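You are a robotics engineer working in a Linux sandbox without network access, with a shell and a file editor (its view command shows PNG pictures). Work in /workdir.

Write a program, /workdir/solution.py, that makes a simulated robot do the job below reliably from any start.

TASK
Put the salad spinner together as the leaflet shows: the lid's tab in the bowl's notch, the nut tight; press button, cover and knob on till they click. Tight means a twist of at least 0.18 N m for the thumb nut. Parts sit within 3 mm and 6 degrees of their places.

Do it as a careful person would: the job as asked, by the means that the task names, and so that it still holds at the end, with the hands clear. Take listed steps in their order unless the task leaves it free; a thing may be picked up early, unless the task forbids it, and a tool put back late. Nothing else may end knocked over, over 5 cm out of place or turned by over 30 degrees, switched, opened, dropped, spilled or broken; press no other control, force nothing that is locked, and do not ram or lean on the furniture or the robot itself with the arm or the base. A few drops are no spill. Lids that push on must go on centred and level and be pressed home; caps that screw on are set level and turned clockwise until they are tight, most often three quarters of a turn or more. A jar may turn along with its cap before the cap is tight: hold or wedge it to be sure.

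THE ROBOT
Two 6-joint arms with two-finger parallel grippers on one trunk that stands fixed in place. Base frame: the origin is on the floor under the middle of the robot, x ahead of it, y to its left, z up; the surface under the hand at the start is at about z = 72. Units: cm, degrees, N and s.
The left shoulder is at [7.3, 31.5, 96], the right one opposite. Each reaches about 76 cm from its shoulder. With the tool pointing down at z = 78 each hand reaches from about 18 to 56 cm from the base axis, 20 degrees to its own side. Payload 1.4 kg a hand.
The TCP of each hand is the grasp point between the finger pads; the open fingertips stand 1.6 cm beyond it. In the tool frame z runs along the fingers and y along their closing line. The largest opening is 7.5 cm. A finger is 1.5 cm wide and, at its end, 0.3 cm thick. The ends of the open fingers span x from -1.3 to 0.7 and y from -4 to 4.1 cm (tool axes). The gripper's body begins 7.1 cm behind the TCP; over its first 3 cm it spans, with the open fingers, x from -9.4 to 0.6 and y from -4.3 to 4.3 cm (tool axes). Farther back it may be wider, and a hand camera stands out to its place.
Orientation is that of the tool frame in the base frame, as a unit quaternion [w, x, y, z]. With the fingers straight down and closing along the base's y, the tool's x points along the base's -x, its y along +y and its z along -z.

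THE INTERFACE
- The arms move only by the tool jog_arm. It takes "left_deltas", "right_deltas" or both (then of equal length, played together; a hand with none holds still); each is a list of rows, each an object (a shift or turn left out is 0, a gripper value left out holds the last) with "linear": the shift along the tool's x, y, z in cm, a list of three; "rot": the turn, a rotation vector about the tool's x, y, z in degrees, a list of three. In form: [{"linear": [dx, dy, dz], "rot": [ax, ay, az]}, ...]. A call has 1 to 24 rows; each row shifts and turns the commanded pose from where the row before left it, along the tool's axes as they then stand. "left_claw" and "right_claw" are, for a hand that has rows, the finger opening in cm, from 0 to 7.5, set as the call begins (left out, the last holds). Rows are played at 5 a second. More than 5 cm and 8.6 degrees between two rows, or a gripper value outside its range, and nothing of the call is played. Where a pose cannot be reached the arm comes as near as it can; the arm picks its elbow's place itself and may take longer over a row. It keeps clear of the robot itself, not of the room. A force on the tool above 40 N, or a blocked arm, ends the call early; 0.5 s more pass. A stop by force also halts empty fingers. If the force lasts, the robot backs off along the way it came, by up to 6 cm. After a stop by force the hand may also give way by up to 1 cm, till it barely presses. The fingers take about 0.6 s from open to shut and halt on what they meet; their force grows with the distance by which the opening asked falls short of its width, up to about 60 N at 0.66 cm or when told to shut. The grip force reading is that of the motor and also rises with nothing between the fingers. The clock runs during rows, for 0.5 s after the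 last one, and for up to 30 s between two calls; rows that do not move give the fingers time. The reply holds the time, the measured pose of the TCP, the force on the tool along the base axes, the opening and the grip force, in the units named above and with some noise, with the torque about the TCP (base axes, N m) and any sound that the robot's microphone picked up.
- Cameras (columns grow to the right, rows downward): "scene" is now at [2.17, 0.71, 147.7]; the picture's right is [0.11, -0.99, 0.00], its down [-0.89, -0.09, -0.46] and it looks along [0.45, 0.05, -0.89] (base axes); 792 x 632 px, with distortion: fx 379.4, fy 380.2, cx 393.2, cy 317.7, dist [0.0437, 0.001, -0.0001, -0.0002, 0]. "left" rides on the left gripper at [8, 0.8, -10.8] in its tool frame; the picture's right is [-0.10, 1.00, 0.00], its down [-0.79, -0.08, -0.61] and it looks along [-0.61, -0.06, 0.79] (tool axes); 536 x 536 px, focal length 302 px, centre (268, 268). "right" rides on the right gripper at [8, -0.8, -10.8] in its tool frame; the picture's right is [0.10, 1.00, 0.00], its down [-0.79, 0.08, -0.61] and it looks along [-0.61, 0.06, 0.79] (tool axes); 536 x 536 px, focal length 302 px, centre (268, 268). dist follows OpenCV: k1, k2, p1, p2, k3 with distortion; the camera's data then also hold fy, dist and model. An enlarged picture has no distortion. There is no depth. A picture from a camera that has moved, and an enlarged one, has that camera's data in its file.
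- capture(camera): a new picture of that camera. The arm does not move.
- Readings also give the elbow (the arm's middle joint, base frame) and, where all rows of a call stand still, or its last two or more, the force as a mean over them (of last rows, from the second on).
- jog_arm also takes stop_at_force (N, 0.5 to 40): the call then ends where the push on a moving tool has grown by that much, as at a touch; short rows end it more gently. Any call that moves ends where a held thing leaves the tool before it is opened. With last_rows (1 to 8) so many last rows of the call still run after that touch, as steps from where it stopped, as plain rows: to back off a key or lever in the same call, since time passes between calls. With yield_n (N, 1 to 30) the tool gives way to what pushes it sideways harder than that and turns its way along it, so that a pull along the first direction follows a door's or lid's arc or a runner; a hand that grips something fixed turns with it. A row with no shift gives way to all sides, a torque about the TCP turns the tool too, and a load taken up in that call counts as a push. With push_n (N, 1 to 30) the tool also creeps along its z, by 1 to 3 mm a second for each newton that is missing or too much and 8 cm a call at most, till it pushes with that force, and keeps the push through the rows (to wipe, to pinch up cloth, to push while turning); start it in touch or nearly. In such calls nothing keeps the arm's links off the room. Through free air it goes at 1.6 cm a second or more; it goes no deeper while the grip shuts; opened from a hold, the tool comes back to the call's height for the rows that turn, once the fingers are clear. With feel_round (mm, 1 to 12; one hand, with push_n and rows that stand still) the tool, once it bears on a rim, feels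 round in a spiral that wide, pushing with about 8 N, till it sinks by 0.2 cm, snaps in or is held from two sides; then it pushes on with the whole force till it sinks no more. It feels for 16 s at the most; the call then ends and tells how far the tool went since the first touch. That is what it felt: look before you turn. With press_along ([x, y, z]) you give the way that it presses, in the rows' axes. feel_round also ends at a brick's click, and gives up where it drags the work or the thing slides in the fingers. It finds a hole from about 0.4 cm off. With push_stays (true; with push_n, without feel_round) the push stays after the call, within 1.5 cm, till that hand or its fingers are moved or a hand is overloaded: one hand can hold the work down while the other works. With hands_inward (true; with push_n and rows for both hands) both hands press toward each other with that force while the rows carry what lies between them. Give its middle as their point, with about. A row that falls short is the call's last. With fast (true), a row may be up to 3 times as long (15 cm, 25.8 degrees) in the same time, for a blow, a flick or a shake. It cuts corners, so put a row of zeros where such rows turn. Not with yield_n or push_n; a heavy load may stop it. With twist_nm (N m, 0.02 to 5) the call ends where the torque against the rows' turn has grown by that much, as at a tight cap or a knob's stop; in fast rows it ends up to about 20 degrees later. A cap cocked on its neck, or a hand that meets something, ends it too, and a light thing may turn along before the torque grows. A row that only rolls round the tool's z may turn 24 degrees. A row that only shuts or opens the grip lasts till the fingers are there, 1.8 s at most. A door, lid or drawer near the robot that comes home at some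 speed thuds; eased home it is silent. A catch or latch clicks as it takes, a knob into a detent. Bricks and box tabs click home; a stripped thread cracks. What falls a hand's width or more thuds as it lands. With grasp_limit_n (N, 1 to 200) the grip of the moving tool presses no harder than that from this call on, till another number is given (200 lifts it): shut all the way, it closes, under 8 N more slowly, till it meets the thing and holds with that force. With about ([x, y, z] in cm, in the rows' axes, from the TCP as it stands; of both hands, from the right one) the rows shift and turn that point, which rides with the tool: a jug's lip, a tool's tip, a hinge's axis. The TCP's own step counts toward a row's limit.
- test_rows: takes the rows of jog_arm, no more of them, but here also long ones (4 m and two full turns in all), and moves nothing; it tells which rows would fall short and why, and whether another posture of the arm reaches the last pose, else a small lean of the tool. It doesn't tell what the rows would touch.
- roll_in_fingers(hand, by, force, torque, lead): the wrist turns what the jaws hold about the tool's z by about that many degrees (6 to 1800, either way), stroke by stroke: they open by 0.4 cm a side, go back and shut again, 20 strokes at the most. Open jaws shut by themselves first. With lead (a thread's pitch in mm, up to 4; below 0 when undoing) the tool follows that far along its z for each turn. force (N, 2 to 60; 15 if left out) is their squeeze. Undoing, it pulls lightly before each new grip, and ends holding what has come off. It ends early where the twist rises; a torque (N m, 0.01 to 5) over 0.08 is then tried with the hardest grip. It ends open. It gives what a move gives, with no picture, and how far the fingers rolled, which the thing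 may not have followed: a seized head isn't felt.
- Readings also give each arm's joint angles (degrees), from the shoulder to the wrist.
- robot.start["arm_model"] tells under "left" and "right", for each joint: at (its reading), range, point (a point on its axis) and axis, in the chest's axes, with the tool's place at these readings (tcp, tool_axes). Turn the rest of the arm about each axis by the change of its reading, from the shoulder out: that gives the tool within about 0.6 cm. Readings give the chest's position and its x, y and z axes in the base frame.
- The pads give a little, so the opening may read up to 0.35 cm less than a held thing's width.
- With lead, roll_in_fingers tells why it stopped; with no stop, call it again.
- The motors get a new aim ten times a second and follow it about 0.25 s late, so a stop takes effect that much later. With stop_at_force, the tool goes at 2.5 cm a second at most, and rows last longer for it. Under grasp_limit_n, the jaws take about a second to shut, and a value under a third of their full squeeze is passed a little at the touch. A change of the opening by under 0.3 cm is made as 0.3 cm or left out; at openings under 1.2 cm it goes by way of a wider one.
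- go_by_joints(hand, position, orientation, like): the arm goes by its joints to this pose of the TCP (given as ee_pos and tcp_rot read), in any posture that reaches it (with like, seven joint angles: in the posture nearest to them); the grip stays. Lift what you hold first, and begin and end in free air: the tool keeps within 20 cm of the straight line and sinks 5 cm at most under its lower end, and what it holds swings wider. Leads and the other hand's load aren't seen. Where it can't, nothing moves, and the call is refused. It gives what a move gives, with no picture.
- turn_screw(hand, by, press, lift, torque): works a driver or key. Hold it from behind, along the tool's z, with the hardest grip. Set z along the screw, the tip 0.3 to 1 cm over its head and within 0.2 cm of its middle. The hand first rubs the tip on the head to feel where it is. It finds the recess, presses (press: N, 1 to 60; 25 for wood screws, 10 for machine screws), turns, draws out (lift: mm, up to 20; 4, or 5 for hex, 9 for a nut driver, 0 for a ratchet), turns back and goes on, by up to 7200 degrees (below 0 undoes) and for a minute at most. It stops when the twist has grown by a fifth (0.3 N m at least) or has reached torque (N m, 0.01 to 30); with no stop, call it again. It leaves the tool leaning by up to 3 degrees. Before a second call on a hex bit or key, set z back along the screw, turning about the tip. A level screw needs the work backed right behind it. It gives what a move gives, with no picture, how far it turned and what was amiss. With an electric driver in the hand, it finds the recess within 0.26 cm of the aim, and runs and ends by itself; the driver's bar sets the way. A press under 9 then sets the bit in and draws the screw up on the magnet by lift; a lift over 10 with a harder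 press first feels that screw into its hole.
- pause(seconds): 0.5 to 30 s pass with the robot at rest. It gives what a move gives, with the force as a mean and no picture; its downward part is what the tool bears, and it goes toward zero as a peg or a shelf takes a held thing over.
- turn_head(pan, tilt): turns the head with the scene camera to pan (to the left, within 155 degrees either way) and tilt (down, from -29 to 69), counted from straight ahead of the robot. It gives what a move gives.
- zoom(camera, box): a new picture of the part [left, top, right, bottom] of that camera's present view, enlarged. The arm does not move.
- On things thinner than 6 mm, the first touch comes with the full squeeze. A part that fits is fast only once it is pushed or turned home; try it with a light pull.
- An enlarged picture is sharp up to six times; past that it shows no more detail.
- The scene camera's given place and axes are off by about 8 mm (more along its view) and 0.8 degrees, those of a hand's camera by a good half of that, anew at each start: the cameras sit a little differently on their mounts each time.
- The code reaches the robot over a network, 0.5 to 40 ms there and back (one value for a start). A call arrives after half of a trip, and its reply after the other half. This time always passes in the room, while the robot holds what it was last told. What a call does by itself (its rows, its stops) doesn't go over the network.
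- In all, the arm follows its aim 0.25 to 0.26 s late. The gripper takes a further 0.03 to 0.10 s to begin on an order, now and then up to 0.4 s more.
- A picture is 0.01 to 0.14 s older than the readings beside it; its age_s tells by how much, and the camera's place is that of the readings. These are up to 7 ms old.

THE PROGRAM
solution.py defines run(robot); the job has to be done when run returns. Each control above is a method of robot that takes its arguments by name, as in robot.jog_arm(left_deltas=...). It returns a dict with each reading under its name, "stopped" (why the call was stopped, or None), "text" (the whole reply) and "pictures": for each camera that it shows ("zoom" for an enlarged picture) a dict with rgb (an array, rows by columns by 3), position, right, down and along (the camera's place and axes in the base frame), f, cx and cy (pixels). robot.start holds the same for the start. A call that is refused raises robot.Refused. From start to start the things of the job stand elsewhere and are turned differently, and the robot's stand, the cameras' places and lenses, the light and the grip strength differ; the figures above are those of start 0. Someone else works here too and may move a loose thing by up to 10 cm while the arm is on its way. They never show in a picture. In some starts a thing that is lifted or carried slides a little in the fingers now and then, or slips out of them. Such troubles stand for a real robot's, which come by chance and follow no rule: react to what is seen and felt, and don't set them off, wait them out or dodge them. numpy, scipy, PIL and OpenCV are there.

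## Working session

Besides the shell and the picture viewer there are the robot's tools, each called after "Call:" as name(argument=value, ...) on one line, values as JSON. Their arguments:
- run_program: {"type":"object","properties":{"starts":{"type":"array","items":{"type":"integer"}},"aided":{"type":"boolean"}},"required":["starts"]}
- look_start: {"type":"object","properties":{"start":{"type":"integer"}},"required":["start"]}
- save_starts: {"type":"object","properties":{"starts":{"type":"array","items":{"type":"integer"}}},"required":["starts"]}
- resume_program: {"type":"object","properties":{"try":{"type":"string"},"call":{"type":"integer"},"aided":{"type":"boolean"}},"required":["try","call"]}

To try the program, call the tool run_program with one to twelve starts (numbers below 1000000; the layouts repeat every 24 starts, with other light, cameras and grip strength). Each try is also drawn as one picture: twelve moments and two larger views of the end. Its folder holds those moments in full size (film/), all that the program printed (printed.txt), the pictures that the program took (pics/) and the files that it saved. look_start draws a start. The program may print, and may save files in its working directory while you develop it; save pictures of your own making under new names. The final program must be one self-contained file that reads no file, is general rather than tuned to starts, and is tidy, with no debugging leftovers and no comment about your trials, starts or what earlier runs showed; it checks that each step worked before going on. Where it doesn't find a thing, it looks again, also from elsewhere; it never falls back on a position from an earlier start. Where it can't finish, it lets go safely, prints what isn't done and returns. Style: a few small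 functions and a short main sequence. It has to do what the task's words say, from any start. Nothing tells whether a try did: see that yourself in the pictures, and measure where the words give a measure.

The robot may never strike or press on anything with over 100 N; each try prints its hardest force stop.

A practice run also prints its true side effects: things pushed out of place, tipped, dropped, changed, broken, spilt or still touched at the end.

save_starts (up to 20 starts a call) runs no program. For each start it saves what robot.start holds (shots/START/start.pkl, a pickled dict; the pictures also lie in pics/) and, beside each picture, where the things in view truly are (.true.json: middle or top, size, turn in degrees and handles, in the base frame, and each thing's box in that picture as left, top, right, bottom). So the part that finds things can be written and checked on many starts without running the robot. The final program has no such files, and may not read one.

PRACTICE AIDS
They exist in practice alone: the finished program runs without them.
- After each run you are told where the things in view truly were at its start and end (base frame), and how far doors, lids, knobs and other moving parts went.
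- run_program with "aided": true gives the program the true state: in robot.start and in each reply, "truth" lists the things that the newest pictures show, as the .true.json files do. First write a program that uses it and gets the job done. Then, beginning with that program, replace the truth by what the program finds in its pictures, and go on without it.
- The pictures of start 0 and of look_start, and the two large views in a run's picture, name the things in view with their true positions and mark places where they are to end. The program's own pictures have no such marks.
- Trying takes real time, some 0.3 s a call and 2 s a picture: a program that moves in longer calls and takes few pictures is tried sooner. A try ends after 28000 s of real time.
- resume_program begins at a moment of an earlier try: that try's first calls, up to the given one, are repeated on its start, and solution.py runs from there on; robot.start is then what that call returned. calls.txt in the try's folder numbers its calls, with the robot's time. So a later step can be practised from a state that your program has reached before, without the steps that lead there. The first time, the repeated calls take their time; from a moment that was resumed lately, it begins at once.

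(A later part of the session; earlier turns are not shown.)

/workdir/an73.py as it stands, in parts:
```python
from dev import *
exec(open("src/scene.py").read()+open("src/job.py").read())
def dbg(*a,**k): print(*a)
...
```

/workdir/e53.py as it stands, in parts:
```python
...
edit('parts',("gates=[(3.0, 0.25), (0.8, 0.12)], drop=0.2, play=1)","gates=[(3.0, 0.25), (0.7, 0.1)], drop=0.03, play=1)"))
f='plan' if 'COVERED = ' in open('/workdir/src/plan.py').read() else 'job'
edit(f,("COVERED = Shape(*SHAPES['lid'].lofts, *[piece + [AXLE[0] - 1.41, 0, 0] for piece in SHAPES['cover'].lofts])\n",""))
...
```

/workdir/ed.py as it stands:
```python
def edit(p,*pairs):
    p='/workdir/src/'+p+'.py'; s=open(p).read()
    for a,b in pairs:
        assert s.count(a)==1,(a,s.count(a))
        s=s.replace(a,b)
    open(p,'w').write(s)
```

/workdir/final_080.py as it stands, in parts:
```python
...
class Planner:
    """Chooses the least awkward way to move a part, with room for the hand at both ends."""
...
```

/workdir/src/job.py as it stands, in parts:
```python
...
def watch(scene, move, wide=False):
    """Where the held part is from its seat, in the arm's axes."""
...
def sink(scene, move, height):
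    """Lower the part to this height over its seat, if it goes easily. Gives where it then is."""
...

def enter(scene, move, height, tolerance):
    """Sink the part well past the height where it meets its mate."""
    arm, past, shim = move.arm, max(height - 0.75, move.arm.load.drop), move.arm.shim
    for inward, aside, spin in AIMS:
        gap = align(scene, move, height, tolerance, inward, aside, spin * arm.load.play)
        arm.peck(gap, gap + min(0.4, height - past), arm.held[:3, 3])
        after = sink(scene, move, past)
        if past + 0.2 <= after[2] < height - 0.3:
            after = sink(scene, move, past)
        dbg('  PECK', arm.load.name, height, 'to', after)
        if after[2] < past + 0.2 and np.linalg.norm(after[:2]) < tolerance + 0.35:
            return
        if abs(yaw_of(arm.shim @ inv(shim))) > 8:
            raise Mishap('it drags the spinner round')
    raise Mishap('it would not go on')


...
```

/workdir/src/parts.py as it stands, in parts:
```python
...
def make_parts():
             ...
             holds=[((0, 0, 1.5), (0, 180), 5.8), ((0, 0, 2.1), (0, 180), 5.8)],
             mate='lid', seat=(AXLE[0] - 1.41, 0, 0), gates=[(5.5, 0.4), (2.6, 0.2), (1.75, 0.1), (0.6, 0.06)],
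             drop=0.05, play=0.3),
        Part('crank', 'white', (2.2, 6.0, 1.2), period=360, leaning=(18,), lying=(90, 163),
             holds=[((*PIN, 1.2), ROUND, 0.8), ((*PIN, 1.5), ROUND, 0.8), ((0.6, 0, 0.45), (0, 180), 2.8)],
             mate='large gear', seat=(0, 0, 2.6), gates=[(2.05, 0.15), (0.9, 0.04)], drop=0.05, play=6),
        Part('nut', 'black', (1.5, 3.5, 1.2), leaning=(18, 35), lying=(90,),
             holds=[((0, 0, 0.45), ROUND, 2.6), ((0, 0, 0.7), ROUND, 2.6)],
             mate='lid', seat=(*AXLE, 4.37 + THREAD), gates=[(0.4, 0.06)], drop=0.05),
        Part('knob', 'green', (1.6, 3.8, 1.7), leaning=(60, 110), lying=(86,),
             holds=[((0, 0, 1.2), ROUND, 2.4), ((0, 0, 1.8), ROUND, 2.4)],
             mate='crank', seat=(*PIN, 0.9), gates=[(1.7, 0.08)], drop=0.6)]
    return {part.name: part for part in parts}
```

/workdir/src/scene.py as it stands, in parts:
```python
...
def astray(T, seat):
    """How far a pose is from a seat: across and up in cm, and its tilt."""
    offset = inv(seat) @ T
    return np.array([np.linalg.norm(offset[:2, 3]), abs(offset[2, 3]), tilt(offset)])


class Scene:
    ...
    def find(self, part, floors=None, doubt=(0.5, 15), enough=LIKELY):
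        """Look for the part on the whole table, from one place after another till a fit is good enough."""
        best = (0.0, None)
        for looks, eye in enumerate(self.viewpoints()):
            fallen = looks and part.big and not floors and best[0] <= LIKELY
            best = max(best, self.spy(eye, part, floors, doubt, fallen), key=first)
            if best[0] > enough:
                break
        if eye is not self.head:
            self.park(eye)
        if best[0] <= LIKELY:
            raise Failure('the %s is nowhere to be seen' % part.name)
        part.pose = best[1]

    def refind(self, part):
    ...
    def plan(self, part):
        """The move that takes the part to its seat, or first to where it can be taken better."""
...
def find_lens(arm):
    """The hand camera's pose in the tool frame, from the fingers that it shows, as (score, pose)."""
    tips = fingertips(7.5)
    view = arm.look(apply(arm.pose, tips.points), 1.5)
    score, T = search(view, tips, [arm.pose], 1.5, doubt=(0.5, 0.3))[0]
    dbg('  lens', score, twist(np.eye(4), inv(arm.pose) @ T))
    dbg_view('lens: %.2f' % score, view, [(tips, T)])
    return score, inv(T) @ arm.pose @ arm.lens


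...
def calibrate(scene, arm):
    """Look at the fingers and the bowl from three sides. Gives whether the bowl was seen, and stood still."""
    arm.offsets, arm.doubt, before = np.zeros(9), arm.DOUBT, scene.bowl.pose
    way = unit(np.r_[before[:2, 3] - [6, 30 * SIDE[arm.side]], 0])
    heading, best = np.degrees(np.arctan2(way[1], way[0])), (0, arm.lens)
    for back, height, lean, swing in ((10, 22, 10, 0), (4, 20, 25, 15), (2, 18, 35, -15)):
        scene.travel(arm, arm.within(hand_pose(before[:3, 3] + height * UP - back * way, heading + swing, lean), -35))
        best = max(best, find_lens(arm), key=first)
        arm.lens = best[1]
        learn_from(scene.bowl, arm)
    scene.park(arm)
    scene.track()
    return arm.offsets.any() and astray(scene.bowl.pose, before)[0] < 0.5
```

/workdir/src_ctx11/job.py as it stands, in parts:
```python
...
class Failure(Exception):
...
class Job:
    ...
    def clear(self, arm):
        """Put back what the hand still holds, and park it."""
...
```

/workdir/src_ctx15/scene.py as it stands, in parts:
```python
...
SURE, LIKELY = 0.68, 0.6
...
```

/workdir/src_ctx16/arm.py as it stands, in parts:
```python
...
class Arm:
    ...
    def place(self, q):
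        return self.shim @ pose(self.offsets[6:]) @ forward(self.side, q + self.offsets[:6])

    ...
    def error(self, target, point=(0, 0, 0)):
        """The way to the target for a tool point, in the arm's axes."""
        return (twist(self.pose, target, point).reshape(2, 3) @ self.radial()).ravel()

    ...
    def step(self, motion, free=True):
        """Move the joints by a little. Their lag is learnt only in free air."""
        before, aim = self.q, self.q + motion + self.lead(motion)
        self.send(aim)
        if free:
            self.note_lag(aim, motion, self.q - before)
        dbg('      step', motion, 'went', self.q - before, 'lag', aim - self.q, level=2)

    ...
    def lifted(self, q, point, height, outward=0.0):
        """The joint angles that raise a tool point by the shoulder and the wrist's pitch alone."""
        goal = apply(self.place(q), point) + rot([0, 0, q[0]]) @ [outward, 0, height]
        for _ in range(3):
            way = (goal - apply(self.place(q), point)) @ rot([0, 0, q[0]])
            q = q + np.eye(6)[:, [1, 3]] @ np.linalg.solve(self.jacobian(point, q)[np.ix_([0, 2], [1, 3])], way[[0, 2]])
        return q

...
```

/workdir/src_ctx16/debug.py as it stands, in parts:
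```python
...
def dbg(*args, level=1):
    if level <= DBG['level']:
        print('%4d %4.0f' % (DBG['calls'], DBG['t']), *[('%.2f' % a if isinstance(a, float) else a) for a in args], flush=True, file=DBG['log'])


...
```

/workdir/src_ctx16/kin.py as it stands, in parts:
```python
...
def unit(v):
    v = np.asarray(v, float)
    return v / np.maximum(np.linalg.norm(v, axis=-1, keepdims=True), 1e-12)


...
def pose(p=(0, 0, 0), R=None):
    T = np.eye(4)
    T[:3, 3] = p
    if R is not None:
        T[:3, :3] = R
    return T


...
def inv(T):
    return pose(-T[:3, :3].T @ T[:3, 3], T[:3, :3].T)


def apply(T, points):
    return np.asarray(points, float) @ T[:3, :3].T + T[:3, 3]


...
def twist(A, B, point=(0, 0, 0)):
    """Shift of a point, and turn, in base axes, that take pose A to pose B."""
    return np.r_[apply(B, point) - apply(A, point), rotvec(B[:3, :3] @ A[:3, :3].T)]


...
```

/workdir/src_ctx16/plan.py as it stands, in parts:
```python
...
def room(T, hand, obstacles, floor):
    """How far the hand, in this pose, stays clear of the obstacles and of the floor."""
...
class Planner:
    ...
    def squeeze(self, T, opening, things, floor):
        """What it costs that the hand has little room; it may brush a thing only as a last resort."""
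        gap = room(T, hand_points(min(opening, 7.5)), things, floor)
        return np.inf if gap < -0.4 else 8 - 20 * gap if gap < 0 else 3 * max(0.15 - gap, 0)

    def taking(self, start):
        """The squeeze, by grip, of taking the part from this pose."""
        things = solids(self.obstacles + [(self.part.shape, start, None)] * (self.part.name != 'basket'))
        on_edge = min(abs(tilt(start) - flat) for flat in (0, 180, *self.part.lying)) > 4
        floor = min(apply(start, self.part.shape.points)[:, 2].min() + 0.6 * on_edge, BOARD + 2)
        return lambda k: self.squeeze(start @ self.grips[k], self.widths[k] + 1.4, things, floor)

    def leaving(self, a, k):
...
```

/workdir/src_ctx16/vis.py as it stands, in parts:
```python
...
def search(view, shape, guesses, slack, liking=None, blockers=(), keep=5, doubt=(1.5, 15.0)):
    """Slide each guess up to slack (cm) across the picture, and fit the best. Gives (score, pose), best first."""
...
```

View /workdir/v/a.png

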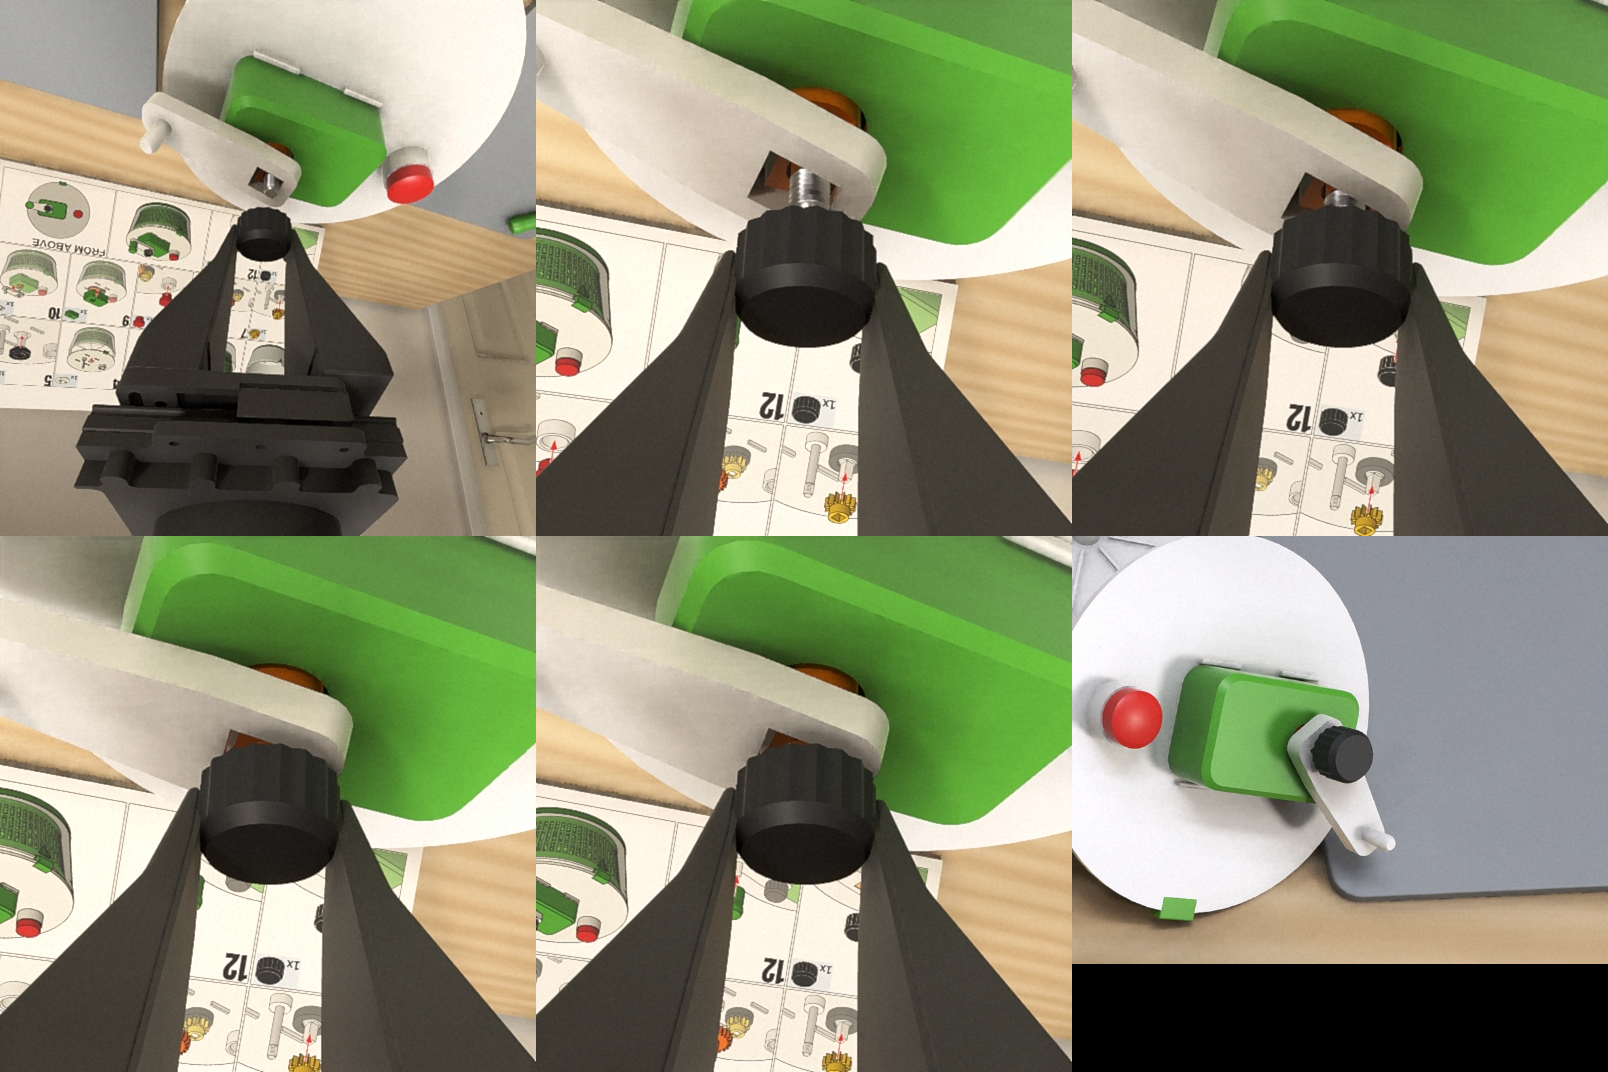

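```bash
cd /workdir && python - <<'E'
import json,os
d='runs/080_start248/pics/'
for f in sorted(os.listdir(d),key=lambda f:int(f.split('_')[0])):
    if f.endswith('json') and 844<int(f.split('_')[0])<894:
        j=json.load(open(d+f)); print(f,j['position'],j['along'])
E
grep -h "PECK nut\|  down\|INSPECT nut\|   *nut .* height" -r runs/076_start2{17,18,19,20,21,22}/printed.txt 2>/dev/null | head -0; ls runs | tail -60 | tr '\n' ' '; cat lg.sh
```

```text
845_zoom.json [43.4, -19.91, 97.07] [0.8526, 0.3218, -0.4117]
848_zoom.json [43.41, -19.7, 96.32] [0.8474, 0.319, -0.4244]
850_zoom.json [43.62, -19.59, 96.15] [0.8521, 0.3186, -0.4153]
852_zoom.json [43.59, -19.71, 95.92] [0.8459, 0.3222, -0.4252]
854_zoom.json [43.37, -19.87, 96.05] [0.8381, 0.3265, -0.4371]
856_zoom.json [43.57, -19.84, 96.02] [0.842, 0.3295, -0.4271]
861_zoom.json [43.77, -19.79, 95.25] [0.8393, 0.3279, -0.4337]
863_zoom.json [43.64, -19.61, 95.51] [0.8464, 0.31, -0.433]
865_zoom.json [43.59, -19.64, 95.71] [0.8477, 0.311, -0.4298]
867_zoom.json [43.57, -19.71, 95.79] [0.8477, 0.3107, -0.4299]
869_zoom.json [43.12, -19.84, 96.4] [0.8417, 0.3091, -0.4427]
871_zoom.json [42.78, -19.91, 97.23] [0.842, 0.3093, -0.4419]
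873_zoom.json [42.58, -19.99, 97.63] [0.841, 0.3088, -0.4442]
875_zoom.json [42.26, -20.08, 98.56] [0.8448, 0.3097, -0.4364]
877_zoom.json [41.65, -20.25, 99.1] [0.834, 0.307, -0.4586]
879_zoom.json [41.39, -20.27, 99.94] [0.838, 0.3089, -0.4497]
881_zoom.json [40.94, -20.38, 100.48] [0.8336, 0.3079, -0.4587]
885_zoom.json [40.77, -20.52, 100.25] [0.8239, 0.3043, -0.4781]
887_zoom.json [40.84, -20.47, 99.54] [0.8141, 0.3011, -0.4964]
892_zoom.json [41.24, -20.43, 102.03] [0.8329, 0.3106, -0.4581]
893_zoom.json [41.04, -20.49, 101.84] [0.8217, 0.3083, -0.4792]
072_start200 072_start201 072_start202 072_start203 072_start204 072_start205 072_start206 072_start207 073_start199 073_start201 073_start203 073_start208 073_start209 073_start210 073_start211 073_start212 073_start213 073_start214 073_start215 073_start216 074_start212 075_start199 076_start217 076_start218 076_start219 076_start220 076_start221 076_start222 076_start223 076_start224 076_start225 076_start226 076_start227 076_start228 077_start229 077_start230 077_start231 077_start232 077_start233 077_start234 077_start235 077_start236 077_start237 077_start238 077_start239 077_start240 078_start230 079_start230 080_start241 080_start242 080_start243 080_start244 080_start245 080_start246 080_start247 080_start248 080_start249 080_start250 080_start251 080_start252 #!/bin/bash
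# lg.sh RUN [from] [to] : condensed log
awk -v a=${2:-0} -v b=${3:-99999} '$1>=a && $1<=b' /workdir/runs/$1*/log.txt | grep -v "  step\|  lid \|  held \|    peck\|  watch " | cut -c1-${W:-170}
```

```bash
cd /workdir && for d in runs/07[2-9]_start*/ runs/07[01]_start*/; do [ -f $d/log.txt ] || continue; awk -v d=${d:5:12} '/PECK nut/{p=p" P"substr($0,index($0,"to")+2); on=1} on&&/  down/&&!dn{dn=" D"substr($0,index($0,"down")+4)} on&&/  nut .*height/&&!h{h=$NF} END{if(on)print d,p,dn,"H",h}' $d/log.txt; done | tr -s ' ' | cut -c1-220
```

```text
072_start196 P [ 0.12 0.03 -0.06 0.28 0.1 -0.02] D [ 0.14 0.04 -0.08 0.2 0.05 0.01] H 0.77
072_start197 P [ 0.13 0.03 0.12 -0.36 -0.06 1.15] D [ 0.12 0.01 -0.03 -0.01 0.26 1.3 ] H 0.68
072_start198 P [ 0.14 0.02 -0.06 0.06 0.22 -0.12] D [ 0.14 0.02 -0.06 0.03 0.22 -0.14] H 0.70
072_start199 P [ 0.14 0.01 -0.07 0.16 0.44 -0.7 ] D [ 0.17 0.04 -0.09 0.02 0.39 -0.6 ] H 0.69
072_start200 P [-0.09 0.04 0.27 0.25 0.04 -0.39] P [ 0.15 0.02 -0.06 -0.09 0.08 -0.12] D [ 0.15 0.02 -0.07 -0.07 0.06 -0.06] H 0.76
072_start202 P [ 0.12 0.05 0.15 -0.03 -0.95 -0.27] D [ 0.16 0.02 -0.05 -0.09 0.14 -0.21] H 0.69
072_start204 P [-0.11 0. 0.3 -0.11 1.03 -0.08] P [-0.09 0. 0.28 -0.13 0.99 -0.04] P [-0.01 0.05 0.23 0.1 0.83 -0.62] D [ 0.11 -0. -0.01 0.01 0.27 -0.67] H 0.68
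072_start205 P [ 0.15 -0.03 -0.07 0.16 0.06 -1.25] D [ 0.15 -0.02 -0.06 0.12 0.12 -1.22] H 0.72
072_start206 P [ 0.18 0.01 -0.1 -0.05 0.04 -0.86] D [ 0.17 0.01 -0.09 -0.16 0. -0.87] H 0.72
072_start207 P [ 0.14 0.04 -0.07 -0.08 0.11 0.32] D [ 0.15 0.05 -0.08 -0.1 0.13 0.34] H 0.72
073_start199 P [-0. 0.06 0.18 0.88 0.19 -1.25] D [ 0.15 0.01 -0.08 0.15 0.47 -1.27] H 0.68
073_start201 P [ 0.02 0. 0.04 -0.36 0.24 -0.62] D [ 0.08 0.01 0.01 -0.19 0.02 -0.54] H 0.75
073_start203 P [ 0.09 -0.11 0.17 -0.28 0.11 1.65] D [ 0.17 0.01 -0.08 -0.12 0.06 1.69] H 0.75
073_start208 P [ 0.11 0.01 -0.02 -0.32 0.12 0.82] D [ 0.16 0.01 -0.05 -0.07 0.16 0.75] H 0.75
073_start209 P [ 0.15 0.02 -0.05 -0.16 0.38 -0.03] D [ 0.16 0.02 -0.06 -0.1 0.35 -0.01] H 0.73
073_start210 P [ 0.09 0.02 -0.02 0.14 0.26 -0.08] D [ 0.11 0.03 -0.04 0.13 0.17 0. ] H 0.70
073_start211 P [ 0.15 -0. -0.06 -0.17 0.22 0.98] D [ 0.16 -0.01 -0.06 -0.13 0.26 0.99] H 0.75
073_start212 P [ 0.12 -0.01 -0.02 0.05 0.28 -1.83] D [ 0.12 -0. -0.03 -0. 0.22 -1.86] H 0.67
073_start213 P [ 0.13 0.01 -0.02 -0.08 0.31 1.51] D [ 0.15 0.01 -0.03 0.06 0.22 1.52] H 0.66
073_start214 P [ 0.13 -0.01 -0.02 -0.24 0.18 0.99] D [ 0.15 -0.01 -0.02 -0.16 0.14 1. ] H 0.72
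073_start215 P [ 0.01 0.01 0.21 -0.02 0.04 -0.57] D [ 0.11 0. -0.02 -0.02 0.18 -0.48] H 0.74
073_start216 P [ 0.11 0. -0. -0.11 0.09 0.7 ] D [ 0.13 -0. -0.01 -0.1 0.04 0.77] H 0.72
076_start217 P [ 0.16 0.02 0.14 -0.75 0.12 1.5 ] D [ 0.19 0.02 -0.06 -0.02 0.2 1.3 ] H 0.63
076_start218 P [ 0.1 0.01 -0.02 -0.12 0.12 -0.29] D [ 0.14 0. -0.05 -0.06 -0.04 -0.36] H 0.71
076_start219 P [ 0.12 0. -0.04 0.25 0.25 -0.63] D [ 0.12 0.01 -0.03 0.14 0.27 -0.61] H 0.75
076_start220 P [ 0.13 0.04 0.13 0.7 -0.42 -0.93] D [ 0.16 0.02 -0.1 0.12 0.09 -0.97] H 0.70
076_start221 P [ 0.12 0. -0.03 0.37 0.3 -0.64] D [ 0.13 0.02 -0.04 0.21 0.28 -0.59] H 0.74
076_start222 P [ 0.13 -0. -0.04 0.08 0.23 -0.66] D [ 0.14 0. -0.05 0.02 0.21 -0.66] H 0.72
076_start223 P [ 0.23 -0.04 0.15 -0.75 -0.22 -0.05] D [ 0.16 0.02 -0.1 -0.25 0.24 -0.04] H 0.69
076_start224 P [ 0.16 0.01 -0.11 0.07 0.03 -0.68] D [ 0.14 0.02 -0.08 0.01 0.15 -0.6 ] H 0.71
076_start225 P [ 0.09 0. 0.01 -0.16 0.29 0.2 ] D [ 0.1 0.01 0.01 -0.12 0.26 0.24] H 0.74
076_start226 P [ 0.01 0. 0.2 -0.01 0.03 -0.2 ] D [ 0.12 0.01 -0.03 -0.01 0.17 -0.14] H 0.76
076_start227 P [ 0.13 0.03 -0.05 0.02 0.48 0.04] D [ 0.13 0.03 -0.05 -0.04 0.48 0.17] H 0.71
076_start228 P [ 0.11 -0.02 -0.02 0.27 0.18 0.15] D [ 0.1 -0.01 -0.01 0.12 0.14 0.23] H 0.71
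079_start230 P [ 0.21 0.03 0.02 -0.04 0.15 -1.63] D [ 0.2 0.03 0.03 -0.11 0.2 -1.72] H 0.71
070_start185 P [ 0.05 0.01 0.16 -0.94 0.11 0.66] D [ 0.21 0.03 -0.09 -0.17 0.14 0.74] H 0.71
070_start186 P [ 0.13 0.03 -0.05 -0.11 0.12 0.47] D [ 0.13 0.02 -0.06 0. 0.14 0.39] H 0.72
070_start187 P [ 0.11 0.01 0.04 -0.54 -0.43 0.24] D [ 0.14 -0. -0.07 -0.06 0.22 0.23] H 0.71
070_start188 P [ 0.16 -0.02 -0.04 0.1 0.17 -1.53] D [ 0.17 -0.03 -0.05 0.14 0.17 -1.53] H 0.72
070_start189 P [ 0.13 0. -0.01 -0.26 0.12 0.19] D [ 0.2 0.01 -0.05 -0.03 0.05 0.16] H 0.73
070_start190 P [ 0.1 0. -0.02 -0.1 0.35 -0.57] D [ 0.11 0.01 -0.02 -0.13 0.31 -0.51] H 0.73
070_start191 P [0.12 0.01 0.12 0.05 0.16 1.75] D [ 0.13 0.01 -0.02 -0.02 0.2 1.79] H 0.71
070_start192 P [ 0.1 0. -0.01 -0.05 0.37 -0.19] D [ 0.1 -0. -0.01 -0.05 0.35 -0.28] H 0.69
070_start193 P [ 0.09 -0. -0.01 -0.06 0.29 0.2 ] D [ 0.11 -0. -0.02 -0.02 0.29 0.24] H 0.71
070_start194 P [ 0.17 0.03 -0.05 0.23 -0.06 0.04] D [ 0.19 0.03 -0.07 0.33 -0.1 -0.02] H 0.66
070_start195 P [ 0.14 0. -0.07 0.4 0.18 -0.23] D [ 0.14 0.02 -0.06 0.2 0.19 -0.12] H 0.71
```

```bash
cd /workdir && cp -r src src_ctx17 && python - <<'E'
from ed import edit
edit('src/scene.py', """    score, T = search(view, tips, [arm.pose], 1.5, doubt=(0.5, 0.3))[0]
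""", """    guesses = [pose(depth * view.camera[:3, 2]) @ arm.pose for depth in (0, -0.6, 0.6, -1.2, 1.2, -1.8, 1.8)]
    score, T = search(view, tips, guesses, 1.5, doubt=(0.5, 0.3))[0]
""")
edit('src/scene.py', '''"""Look at the fingers and the bowl from three sides. Gives whether the bowl was seen, and stood still."""''',
 '''"""Look at the fingers and the bowl from three sides. Gives whether both were seen, and the bowl stood still."""''')
edit('src/scene.py', "    return arm.offsets.any() and astray(", "    return best[0] > LIKELY and arm.offsets.any() and astray(")
edit('src/scene.py', """        if best[0] <= LIKELY:
            raise Failure('the %s is nowhere to be seen' % part.name)
        part.pose = best[1]
""", """        if best[0] > LIKELY:
            part.pose = best[1]
        elif part.letdowns:
            part.letdowns.clear()
            self.find(part, floors, doubt)
        else:
            raise Failure('the %s is nowhere to be seen' % part.name)
""")
edit('src/plan.py', '''    def taking(self, start):
        """The squeeze, by grip, of taking the part from this pose."""
''', '''    def hiding(self, start, T):
        """What it costs that a neighbour hides a small part from the camera of a hand in this pose."""
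        middle = apply(start, self.part.shape.middle)
        ray = [[*way * unit(apply(T, (8, 0, -10.8)) - middle), 0.4] for way in (1.5, 2.2, 3, 4, 5)]
        return 0 if self.part.big else np.clip(-6 * room(pose(middle), np.array(ray), self.around, 0), 0, 5)

    def taking(self, start):
        """What it costs, by grip, to get at the part in this pose."""
''')
edit('src/plan.py', """        return lambda k: self.squeeze(start @ self.grips[k], self.widths[k] + 1.4, things, floor)
""", """        hands = start @ self.grips
        return lambda k: self.squeeze(hands[k], self.widths[k] + 1.4, things, floor) + self.hiding(start, hands[k])
""")
edit('src/parts.py', "gates=[(0.4, 0.06)], drop=0.05)", "gates=[(0.55, 0.06)], drop=0.05)")
edit('src/job.py', '''def enter(scene, move, height, tolerance):
''', '''def threaded(scene, move):
    """Push the nut a little harder. Gives whether it holds on to the axle, so that a light pull takes the lid along."""
    arm, point = move.arm, move.arm.held[:3, 3]
    level, start = sink(scene, move, -0.25)[2], arm.q
    dbg('  THREADED?', level)
    if level < 0.25:
        return True
    for reach in np.arange(0.3, 1.2, 0.1):
        if twist(arm.place(start), arm.pose, point)[2] < 0.4:
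            arm.step(arm.lifted(arm.q, point, reach) - arm.q, free=False)
            dbg('  pull', reach, twist(arm.place(start), arm.pose, point))
    holds = watch(scene, move)[2] < level + 0.12
    dbg('  pulled', holds, -arm.error(move.goal @ inv(arm.held), point))
    if holds:
        arm.step(start - arm.q, free=False)
        watch(scene, move)
    return holds


def enter(scene, move, height, tolerance):
''')
edit('src/job.py', """tolerance + 0.35:
            return
""", """tolerance + 0.35:
            return
        if arm.load.name == 'nut' and threaded(scene, move):
            return
""")
E
cat src/exp_nut.py; cat build.py; grep -n "def dbg_checkpoint" -A40 src/debug.py
```

```text
def run(robot):
    start = dict(robot.start)
    start['pictures'] = {k: robot.capture(camera=k)['pictures'][k] for k in ('left', 'right', 'scene')}
    robot.start = start
    scene = Scene(robot)
    dbg_begin(scene)
    scene.head = Head(robot)
    scene.head.pose = np.array([[0.000368, -0.84252, 0.538666, 2.98], [-0.999962, -0.005008, -0.007151, 0.01], [0.008723, -0.538642, -0.842489, 147.64884], [0.0, 0.0, 0.0, 1.0]])
    scene.facing = -90.8
    scene.bowl.pose = pose((54.3, -11.9, 72)) @ turn(z=-90)
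    for part in scene.parts.values():
        if part.mate:
            part.pose = scene.parts[part.mate].pose @ pose(part.seat)
            part.placed = part.name not in ('nut', 'knob')
        if part.name in ON_LID:
            scene.lid.shape = Shape(*scene.lid.shape.lofts, *[piece + part.seat for piece in part.shape.lofts])
    scene.parts['nut'].fast = True
    scene.parts['knob'].pose = resting(scene.parts['knob'], turn(y=86), 55.5, 29.5, 72.4)
    for part in scene.parts.values():
        part.keep = part.shape
    scene.track()
    scene.track()
    for arm in scene.arms:
        arm.grip(7.5)
        before = scene.lid.pose
        way = unit(np.r_[before[:2, 3] - [6, 30 * SIDE[arm.side]], 0])
        heading, best = np.degrees(np.arctan2(way[1], way[0])), (0, arm.lens)
        for back, height, lean, swing in ((12, 18, 10, 0), (6, 16, 25, 15), (4, 14, 35, -15)):
            scene.travel(arm, arm.within(hand_pose(before[:3, 3] + height * UP - back * way, heading + swing, lean), -35))
            best = max(best, find_lens(arm), key=first)
            arm.lens = best[1]
            learn_from(scene.lid, arm)
        scene.park(arm)
    for part in scene.parts.values():
        if part.name in ON_LID:
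            part.shape = SHAPES[part.name]
    scene.lid.shape = SHAPES['lid']
    try:
        assemble(scene)
    except Failure as trouble:
        print(trouble)
    report(scene)
"""python build.py [final] [level=N] [stop=NAME] [resume=RUN/ck_x.pkl] [exp=FILE]"""
import sys,re,base64,pickle,glob
opt=dict(a.split('=') if '=' in a else (a,1) for a in sys.argv[1:])
text=''.join(open(f'/workdir/src/{k}.py').read() for k in ('kin','vis','models','parts','survey','arm','plan','scene','job'))
if 'final' in opt:
    text=''.join(l for l in text.splitlines(True) if not re.match(r'\s*dbg(_\w+)?\(',l))
    assert 'dbg' not in text
else:
    res=None
    if 'resume' in opt:
        run,name=opt['resume'].split('/'); f=glob.glob(f'/workdir/runs/{run}*/ck_{name}.pkl')[0]; raw=open(f,'rb').read(); res=base64.b64encode(raw).decode()
        print('resume try',f.split('/')[-2],'call',pickle.loads(raw)['calls'])
    if 'exp' in opt: text+='\n\n'+open(f'/workdir/src/{opt["exp"]}.py').read()
    text+='\n\nRESUME_VALUE = %r\n'%res+open('/workdir/src/debug.py').read().replace('LEVEL_VALUE',str(opt.get('level',1))).replace('STOP_VALUE',repr(opt.get('stop')))
compile(text,'solution','exec'); open('/workdir/solution.py','w').write(text)
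61:def dbg_checkpoint(job, name, move=None):
62-    start = dict(DBG['robot'].start)
63-    start['pictures'] = {k: {**v, 'rgb': v['rgb'].shape} for k, v in start['pictures'].items()}
64-    start.pop('truth', None); start.pop('arm_model', None); start['text'] = ''
65-    simple = lambda o: {k: v for k, v in vars(o).items() if k not in ('robot', 'camera', 'reply', 'move', 'load') and isinstance(v, (np.ndarray, float, int, bool, str, type(None)))}
66-    state = dict(start=start, calls=DBG['calls'], head=(job.head.pose, job.head.camera.f, job.head.camera.centre, job.head.camera.size), arms=[simple(a) for a in job.arms],
67-                 parts={n: dict(pose=p.pose, placed=p.placed, fast=p.fast, tight=p.tight) for n, p in job.parts.items()}, name=name, facing=job.facing,
68-                 move=move and (move.arm.load.name, move.arm.side, move.grip, move.width, move.goal, move.start, move.home))
69-    pickle.dump(state, open('ck_%s.pkl' % name.replace(' ', '_'), 'wb'))
70-    dbg('== checkpoint', name, 'real %.0f' % (time.time() - DBG['t0']), 'cpu %.0f' % time.process_time())
71-    if name.replace(' ', '_') == DBG['stop']:
72-        raise KeyboardInterrupt
73-
74-
75-def dbg_begin(job):
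76-    DBG['job'] = job
77-
78-
79-def dbg_main(run_job):
80-    def run(robot):
81-        try:
82-            if RESUME_VALUE:
83-                state = pickle.loads(base64.b64decode(RESUME_VALUE))
84-                start = state['start']
85-                start['pictures'] = {k: {**v, 'rgb': np.zeros(v['rgb'], np.uint8)} for k, v in start['pictures'].items()}
86-                r = DBG['robot'] = DbgRobot(robot, start)
87-                DBG['calls'] = state['calls']
88-                job = Scene(r)
89-                job.head = Head.__new__(Head)
90-                job.head.camera = Camera(r, 'scene', start['pictures']['scene'])
91-                job.head.pose, job.head.camera.f, job.head.camera.centre, job.head.camera.size = state['head']
92-                for a, s in zip(job.arms, state['arms']):
93-                    vars(a).update(s)
94-                for n, s in state['parts'].items():
95-                    vars(job.parts[n]).update(s)
96-                DBG['job'] = job
97-                job.bowl.placed = True
98-                job.facing = state.get('facing', -89.0)
99-                job.move = None
100-                if state.get('move'):
101-                    n, side, grip, width, goal, start, home = state['move']
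Traceback (most recent call last):
  File "<stdin>", line 2, in <module>
  File "/workdir/ed.py", line 2, in edit
    p='/workdir/src/'+p+'.py'; s=open(p).read()
                                 ~~~~^^^
FileNotFoundError: [Errno 2] No such file or directory: '/workdir/src/src/scene.py.py'
```

```bash
cd /workdir && python - <<'E'
from ed import edit
edit('scene', """    score, T = search(view, tips, [arm.pose], 1.5, doubt=(0.5, 0.3))[0]
""", """    guesses = [pose(depth * view.camera[:3, 2]) @ arm.pose for depth in (0, -0.6, 0.6, -1.2, 1.2, -1.8, 1.8)]
    score, T = search(view, tips, guesses, 1.5, doubt=(0.5, 0.3))[0]
""")
edit('scene', '''"""Look at the fingers and the bowl from three sides. Gives whether the bowl was seen, and stood still."""''',
 '''"""Look at the fingers and the bowl from three sides. Gives whether both were seen, and the bowl stood still."""''')
edit('scene', "    return arm.offsets.any() and astray(", "    return best[0] > LIKELY and arm.offsets.any() and astray(")
edit('scene', """        if best[0] <= LIKELY:
            raise Failure('the %s is nowhere to be seen' % part.name)
        part.pose = best[1]
""", """        if best[0] > LIKELY:
            part.pose = best[1]
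        elif part.letdowns:
            part.letdowns.clear()
            self.find(part, floors, doubt)
        else:
            raise Failure('the %s is nowhere to be seen' % part.name)
""")
edit('plan', '''    def taking(self, start):
        """The squeeze, by grip, of taking the part from this pose."""
''', '''    def hiding(self, start, T):
        """What it costs that a neighbour hides a small part from the camera of a hand in this pose."""
        middle = apply(start, self.part.shape.middle)
        ray = [[*way * unit(apply(T, (8, 0, -10.8)) - middle), 0.4] for way in (1.5, 2.2, 3, 4, 5)]
        return 0 if self.part.big else np.clip(-6 * room(pose(middle), np.array(ray), self.around, 0), 0, 5)

    def taking(self, start):
        """What it costs, by grip, to get at the part in this pose."""
''')
edit('plan', """        return lambda k: self.squeeze(start @ self.grips[k], self.widths[k] + 1.4, things, floor)
""", """        hands = start @ self.grips
        return lambda k: self.squeeze(hands[k], self.widths[k] + 1.4, things, floor) + self.hiding(start, hands[k])
""")
edit('parts', "gates=[(0.4, 0.06)], drop=0.05)", "gates=[(0.55, 0.06)], drop=0.05)")
edit('job', '''def enter(scene, move, height, tolerance):
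''', '''def threaded(scene, move):
    """Push the nut a little harder. Gives whether it holds on to the axle, so that a light pull takes the lid along."""
    arm, point = move.arm, move.arm.held[:3, 3]
    level, start = sink(scene, move, -0.25)[2], arm.q
    dbg('  THREADED?', level)
    if level < 0.25:
        return True
    for reach in np.arange(0.3, 1.2, 0.1):
        if twist(arm.place(start), arm.pose, point)[2] < 0.4:
            arm.step(arm.lifted(arm.q, point, reach) - arm.q, free=False)
            dbg('  pull', reach, twist(arm.place(start), arm.pose, point))
    holds = watch(scene, move)[2] < level + 0.12
    dbg('  pulled', holds, -arm.error(move.goal @ inv(arm.held), point))
    if holds:
        arm.step(start - arm.q, free=False)
        watch(scene, move)
    return holds


def enter(scene, move, height, tolerance):
''')
edit('job', """tolerance + 0.35:
            return
""", """tolerance + 0.35:
            return
        if arm.load.name == 'nut' and threaded(scene, move):
            return
""")
E
sed -n 101,124p src/debug.py; sed -n 1,60p src/debug.py | grep -n "def " ; grep -h "PECK nut" -B22 -A22 runs/072_start204/log.txt | cut -c1-130 | grep -v "step\|  lid \|  held" | head -70; ls runs/072_start204/*.pkl | tr '\n' ' '
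```

```text
                    n, side, grip, width, goal, start, home = state['move']
                    arm = job.arms[side == 'right']
                    arm.load, job.move = job.parts[n], Move(0, arm, grip, width, start, goal, home)
                    arm.move = job.move
                    if 'experiment' not in globals():
                        put(job, arm.load, job.move) if home else lay(job, arm, goal)
                        job.park(arm)
                        dbg_checkpoint(job, n)
                (experiment if 'experiment' in globals() else assemble)(job)
            else:
                DBG['robot'] = DbgRobot(robot)
                run_job(DBG['robot'])
        except KeyboardInterrupt:
            print('stopped early')
        except Exception:
            print(traceback.format_exc()[-300:]); dbg(traceback.format_exc())
        finally:
            pickle.dump(DBG['views'], open('views.pkl', 'wb'))
            pickle.dump(DBG['moves'], open('moves.pkl', 'wb'))
            print('real time %.0f s, cpu %.0f s, calls %d' % (time.time() - DBG['t0'], time.process_time(), DBG['calls']))
    return run


run = dbg_main(run)
6:def dbg(*args, level=1):
11:def dbg_pose(T):
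15:def dbg_reply(arm, reply):
20:def dbg_view(name, view, items, blockers=(), only=True):
36:def dbg_truth(*names):
43:    def __init__(self, robot, start=None):
46:    def __getattr__(self, name):
49:        def call(**kw):
 772  910   sight nut 0.83 (37.89 -30.45 72.50 t0.5 y2.5) [-0.31 -0.08  0.08  0.03  0.1  -0.  ]
 776  914   sight nut 0.80 (37.80 -30.53 72.53 t0.4 y-0.5) [-0.09 -0.07  0.03  0.06 -0.06  0.  ]
 779  916   sight nut 0.80 (37.78 -30.49 72.59 t0.6 y5.5) [-0.01  0.04  0.07 -0.16 -0.14  0.  ]
 782  919   at grip [ 0.    0.01 -0.08 -0.02 -0.57 -0.07]
 784  922   gripped 2.49 want 2.60 [-0.05 -0.01 -0.1  -0.09 -0.51 -0.11]
 787  924 == checkpoint held nut real 1123 cpu 184
 794  936   align [ 0.04  0.01  0.44 -0.28  0.42 -0.02]
 796  938   align [-0.05  0.01 -0.41 -0.08  1.42 -0.01]
 798  939   align [-0.05  0.01 -0.4  -0.22  1.23 -0.06]
 800  940   align [-0.03  0.    0.06 -0.26  0.73 -0.01]
 804  942   PECK nut 0.40 to [-0.11  0.    0.3  -0.11  1.03 -0.08]
 806  945   align [-0.06  0.   -0.25 -0.1   1.46 -0.17]
 809  948   PECK nut 0.40 to [-0.09  0.    0.28 -0.13  0.99 -0.04]
 811  950   align [ 0.04 -0.04 -0.33 -0.15  1.28 -0.03]
 813  952   align [ 0.05 -0.02  0.11  0.    0.82 -0.25]
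 817  955   PECK nut 0.40 to [-0.01  0.05  0.23  0.1   0.83 -0.62]
 822  959   down [ 0.11 -0.   -0.01  0.01  0.27 -0.67]
 822  959 == checkpoint down nut real 1167 cpu 194
 827  963   INSPECT nut 0.83 (54.63 3.87 87.37 t0.4 y35.5) [0.18 0.06 0.33] yaw 0.50
 830  972 == checkpoint nut real 1174 cpu 196
 831  972   track lid 0.81 [ 0.01  0.04 -0.01 -0.01  0.02 -0.06]
 831  972   crank 0.80 (54.38 3.76 86.21 t13.1 y-89.4) [ 0.11  0.45 13.11]
 844  994   touched [-0.39  0.15 -0.38  0.7   0.46  1.58]
 845  994   hold 5 [-0.1, -0.2, 6.9] [-0.37  0.09 -0.27  0.53  0.34  1.48]
 846  995   hold 10 [1.2, 0.3, 12.3] [-0.29 -0.01 -0.06  0.27  0.1   1.33]
 847  996   hold 15 [0.0, 0.9, 15.8] [-0.17  0.03  0.12  0.19 -0.23  1.37]
 853 1006   nut 0.80 [ 0.18  0.15 -0.07] height 0.68
 858 1012   nut 0.78 [-0.12 -0.14 -0.15] height 0.53
 861 1014      at 25 [-0.07  0.06 -0.08] shim [-0.14  0.06 -0.15]
 869 1030   nut 0.79 [ 0.02  0.01 -0.03] height 0.50
 870 1031      at 25 [ 0.11  0.04 -0.2 ] shim [-0.17  0.05 -0.15]
 878 1046   nut 0.82 [-0.07 -0.05 -0.03] height 0.47
runs/072_start204/ck_basket.pkl runs/072_start204/ck_bush.pkl runs/072_start204/ck_button.pkl runs/072_start204/ck_cover.pkl runs/072_start204/ck_crank.pkl runs/072_start204/ck_down_basket.pkl runs/072_start204/ck_down_bush.pkl runs/072_start204/ck_down_button.pkl runs/072_start204/ck_down_cover.pkl runs/072_start204/ck_down_crank.pkl runs/072_start204/ck_down_drive_plate.pkl runs/072_start204/ck_down_knob.pkl runs/072_start204/ck_down_large_gear.pkl runs/072_start204/ck_down_lid.pkl runs/072_start204/ck_down_nut.pkl runs/072_start204/ck_down_small_gear.pkl runs/072_start204/ck_drive_plate.pkl runs/072_start204/ck_held_basket.pkl runs/072_start204/ck_held_bush.pkl runs/072_start204/ck_held_button.pkl runs/072_start204/ck_held_cover.pkl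 runs/072_start204/ck_held_crank.pkl runs/072_start204/ck_held_drive_plate.pkl runs/072_start204/ck_held_knob.pkl runs/072_start204/ck_held_large_gear.pkl runs/072_start204/ck_held_lid.pkl runs/072_start204/ck_held_nut.pkl runs/072_start204/ck_held_small_gear.pkl runs/072_start204/ck_knob.pkl runs/072_start204/ck_large_gear.pkl runs/072_start204/ck_lid.pkl runs/072_start204/ck_nut.pkl runs/072_start204/ck_small_gear.pkl runs/072_start204/ck_survey.pkl runs/072_start204/ck_tight.pkl runs/072_start204/moves.pkl runs/072_start204/views.pkl Traceback (most recent call last):
  File "<stdin>", line 2, in <module>
  File "/workdir/ed.py", line 3, in edit
    for a,b in pairs:
        ^^^
ValueError: too many values to unpack (expected 2)
```

```bash
cd /workdir && cat ed.py && python - <<'E'
import ed
def edit(p,a,b): ed.edit(p,[(a,b)]) if ed.edit.__code__.co_argcount==2 else ed.edit(p,(a,b))
edit('scene', """    score, T = search(view, tips, [arm.pose], 1.5, doubt=(0.5, 0.3))[0]
""", """    guesses = [pose(depth * view.camera[:3, 2]) @ arm.pose for depth in (0, -0.6, 0.6, -1.2, 1.2, -1.8, 1.8)]
    score, T = search(view, tips, guesses, 1.5, doubt=(0.5, 0.3))[0]
""")
edit('scene', '''"""Look at the fingers and the bowl from three sides. Gives whether the bowl was seen, and stood still."""''',
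 '''"""Look at the fingers and the bowl from three sides. Gives whether both were seen, and the bowl stood still."""''')
edit('scene', "    return arm.offsets.any() and astray(", "    return best[0] > LIKELY and arm.offsets.any() and astray(")
edit('scene', """        if best[0] <= LIKELY:
            raise Failure('the %s is nowhere to be seen' % part.name)
        part.pose = best[1]
""", """        if best[0] > LIKELY:
            part.pose = best[1]
        elif part.letdowns:
            part.letdowns.clear()
            self.find(part, floors, doubt)
        else:
            raise Failure('the %s is nowhere to be seen' % part.name)
""")
edit('plan', '''    def taking(self, start):
        """The squeeze, by grip, of taking the part from this pose."""
''', '''    def hiding(self, start, T):
        """What it costs that a neighbour hides a small part from the camera of a hand in this pose."""
        middle = apply(start, self.part.shape.middle)
        ray = [[*way * unit(apply(T, (8, 0, -10.8)) - middle), 0.4] for way in (1.5, 2.2, 3, 4, 5)]
        return 0 if self.part.big else np.clip(-6 * room(pose(middle), np.array(ray), self.around, 0), 0, 5)

    def taking(self, start):
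        """What it costs, by grip, to get at the part in this pose."""
''')
edit('plan', """        return lambda k: self.squeeze(start @ self.grips[k], self.widths[k] + 1.4, things, floor)
""", """        hands = start @ self.grips
        return lambda k: self.squeeze(hands[k], self.widths[k] + 1.4, things, floor) + self.hiding(start, hands[k])
""")
edit('parts', "gates=[(0.4, 0.06)], drop=0.05)", "gates=[(0.55, 0.06)], drop=0.05)")
edit('job', '''def enter(scene, move, height, tolerance):
''', '''def threaded(scene, move):
    """Push the nut a little harder. Gives whether it holds on to the axle, so that a light pull takes the lid along."""
    arm, point = move.arm, move.arm.held[:3, 3]
    level, start = sink(scene, move, -0.25)[2], arm.q
    dbg('  THREADED?', level)
    if level < 0.25:
        return True
    for reach in np.arange(0.3, 1.2, 0.1):
        if twist(arm.place(start), arm.pose, point)[2] < 0.4:
            arm.step(arm.lifted(arm.q, point, reach) - arm.q, free=False)
            dbg('  pull', reach, twist(arm.place(start), arm.pose, point))
    holds = watch(scene, move)[2] < level + 0.12
    dbg('  pulled', holds, -arm.error(move.goal @ inv(arm.held), point))
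    if holds:
        arm.step(start - arm.q, free=False)
        watch(scene, move)
    return holds


def enter(scene, move, height, tolerance):
''')
edit('job', """tolerance + 0.35:
            return
""", """tolerance + 0.35:
            return
        if arm.load.name == 'nut' and threaded(scene, move):
            return
""")
E
diff -r src src_ctx17 | grep -c '^<'; grep -n "def twist" -A6 src/kin.py
```

```text
def edit(p,*pairs):
    p='/workdir/src/'+p+'.py'; s=open(p).read()
    for a,b in pairs:
        assert s.count(a)==1,(a,s.count(a))
        s=s.replace(a,b)
    open(p,'w').write(s)
41
95:def twist(A, B, point=(0, 0, 0)):
96-    """Shift of a point, and turn, in base axes, that take pose A to pose B."""
97-    return np.r_[apply(B, point) - apply(A, point), rotvec(B[:3, :3] @ A[:3, :3].T)]
98-
99-
100-def nudged(T, step, pivot):
101-    """The pose after a shift, and a turn about the pivot."""
```

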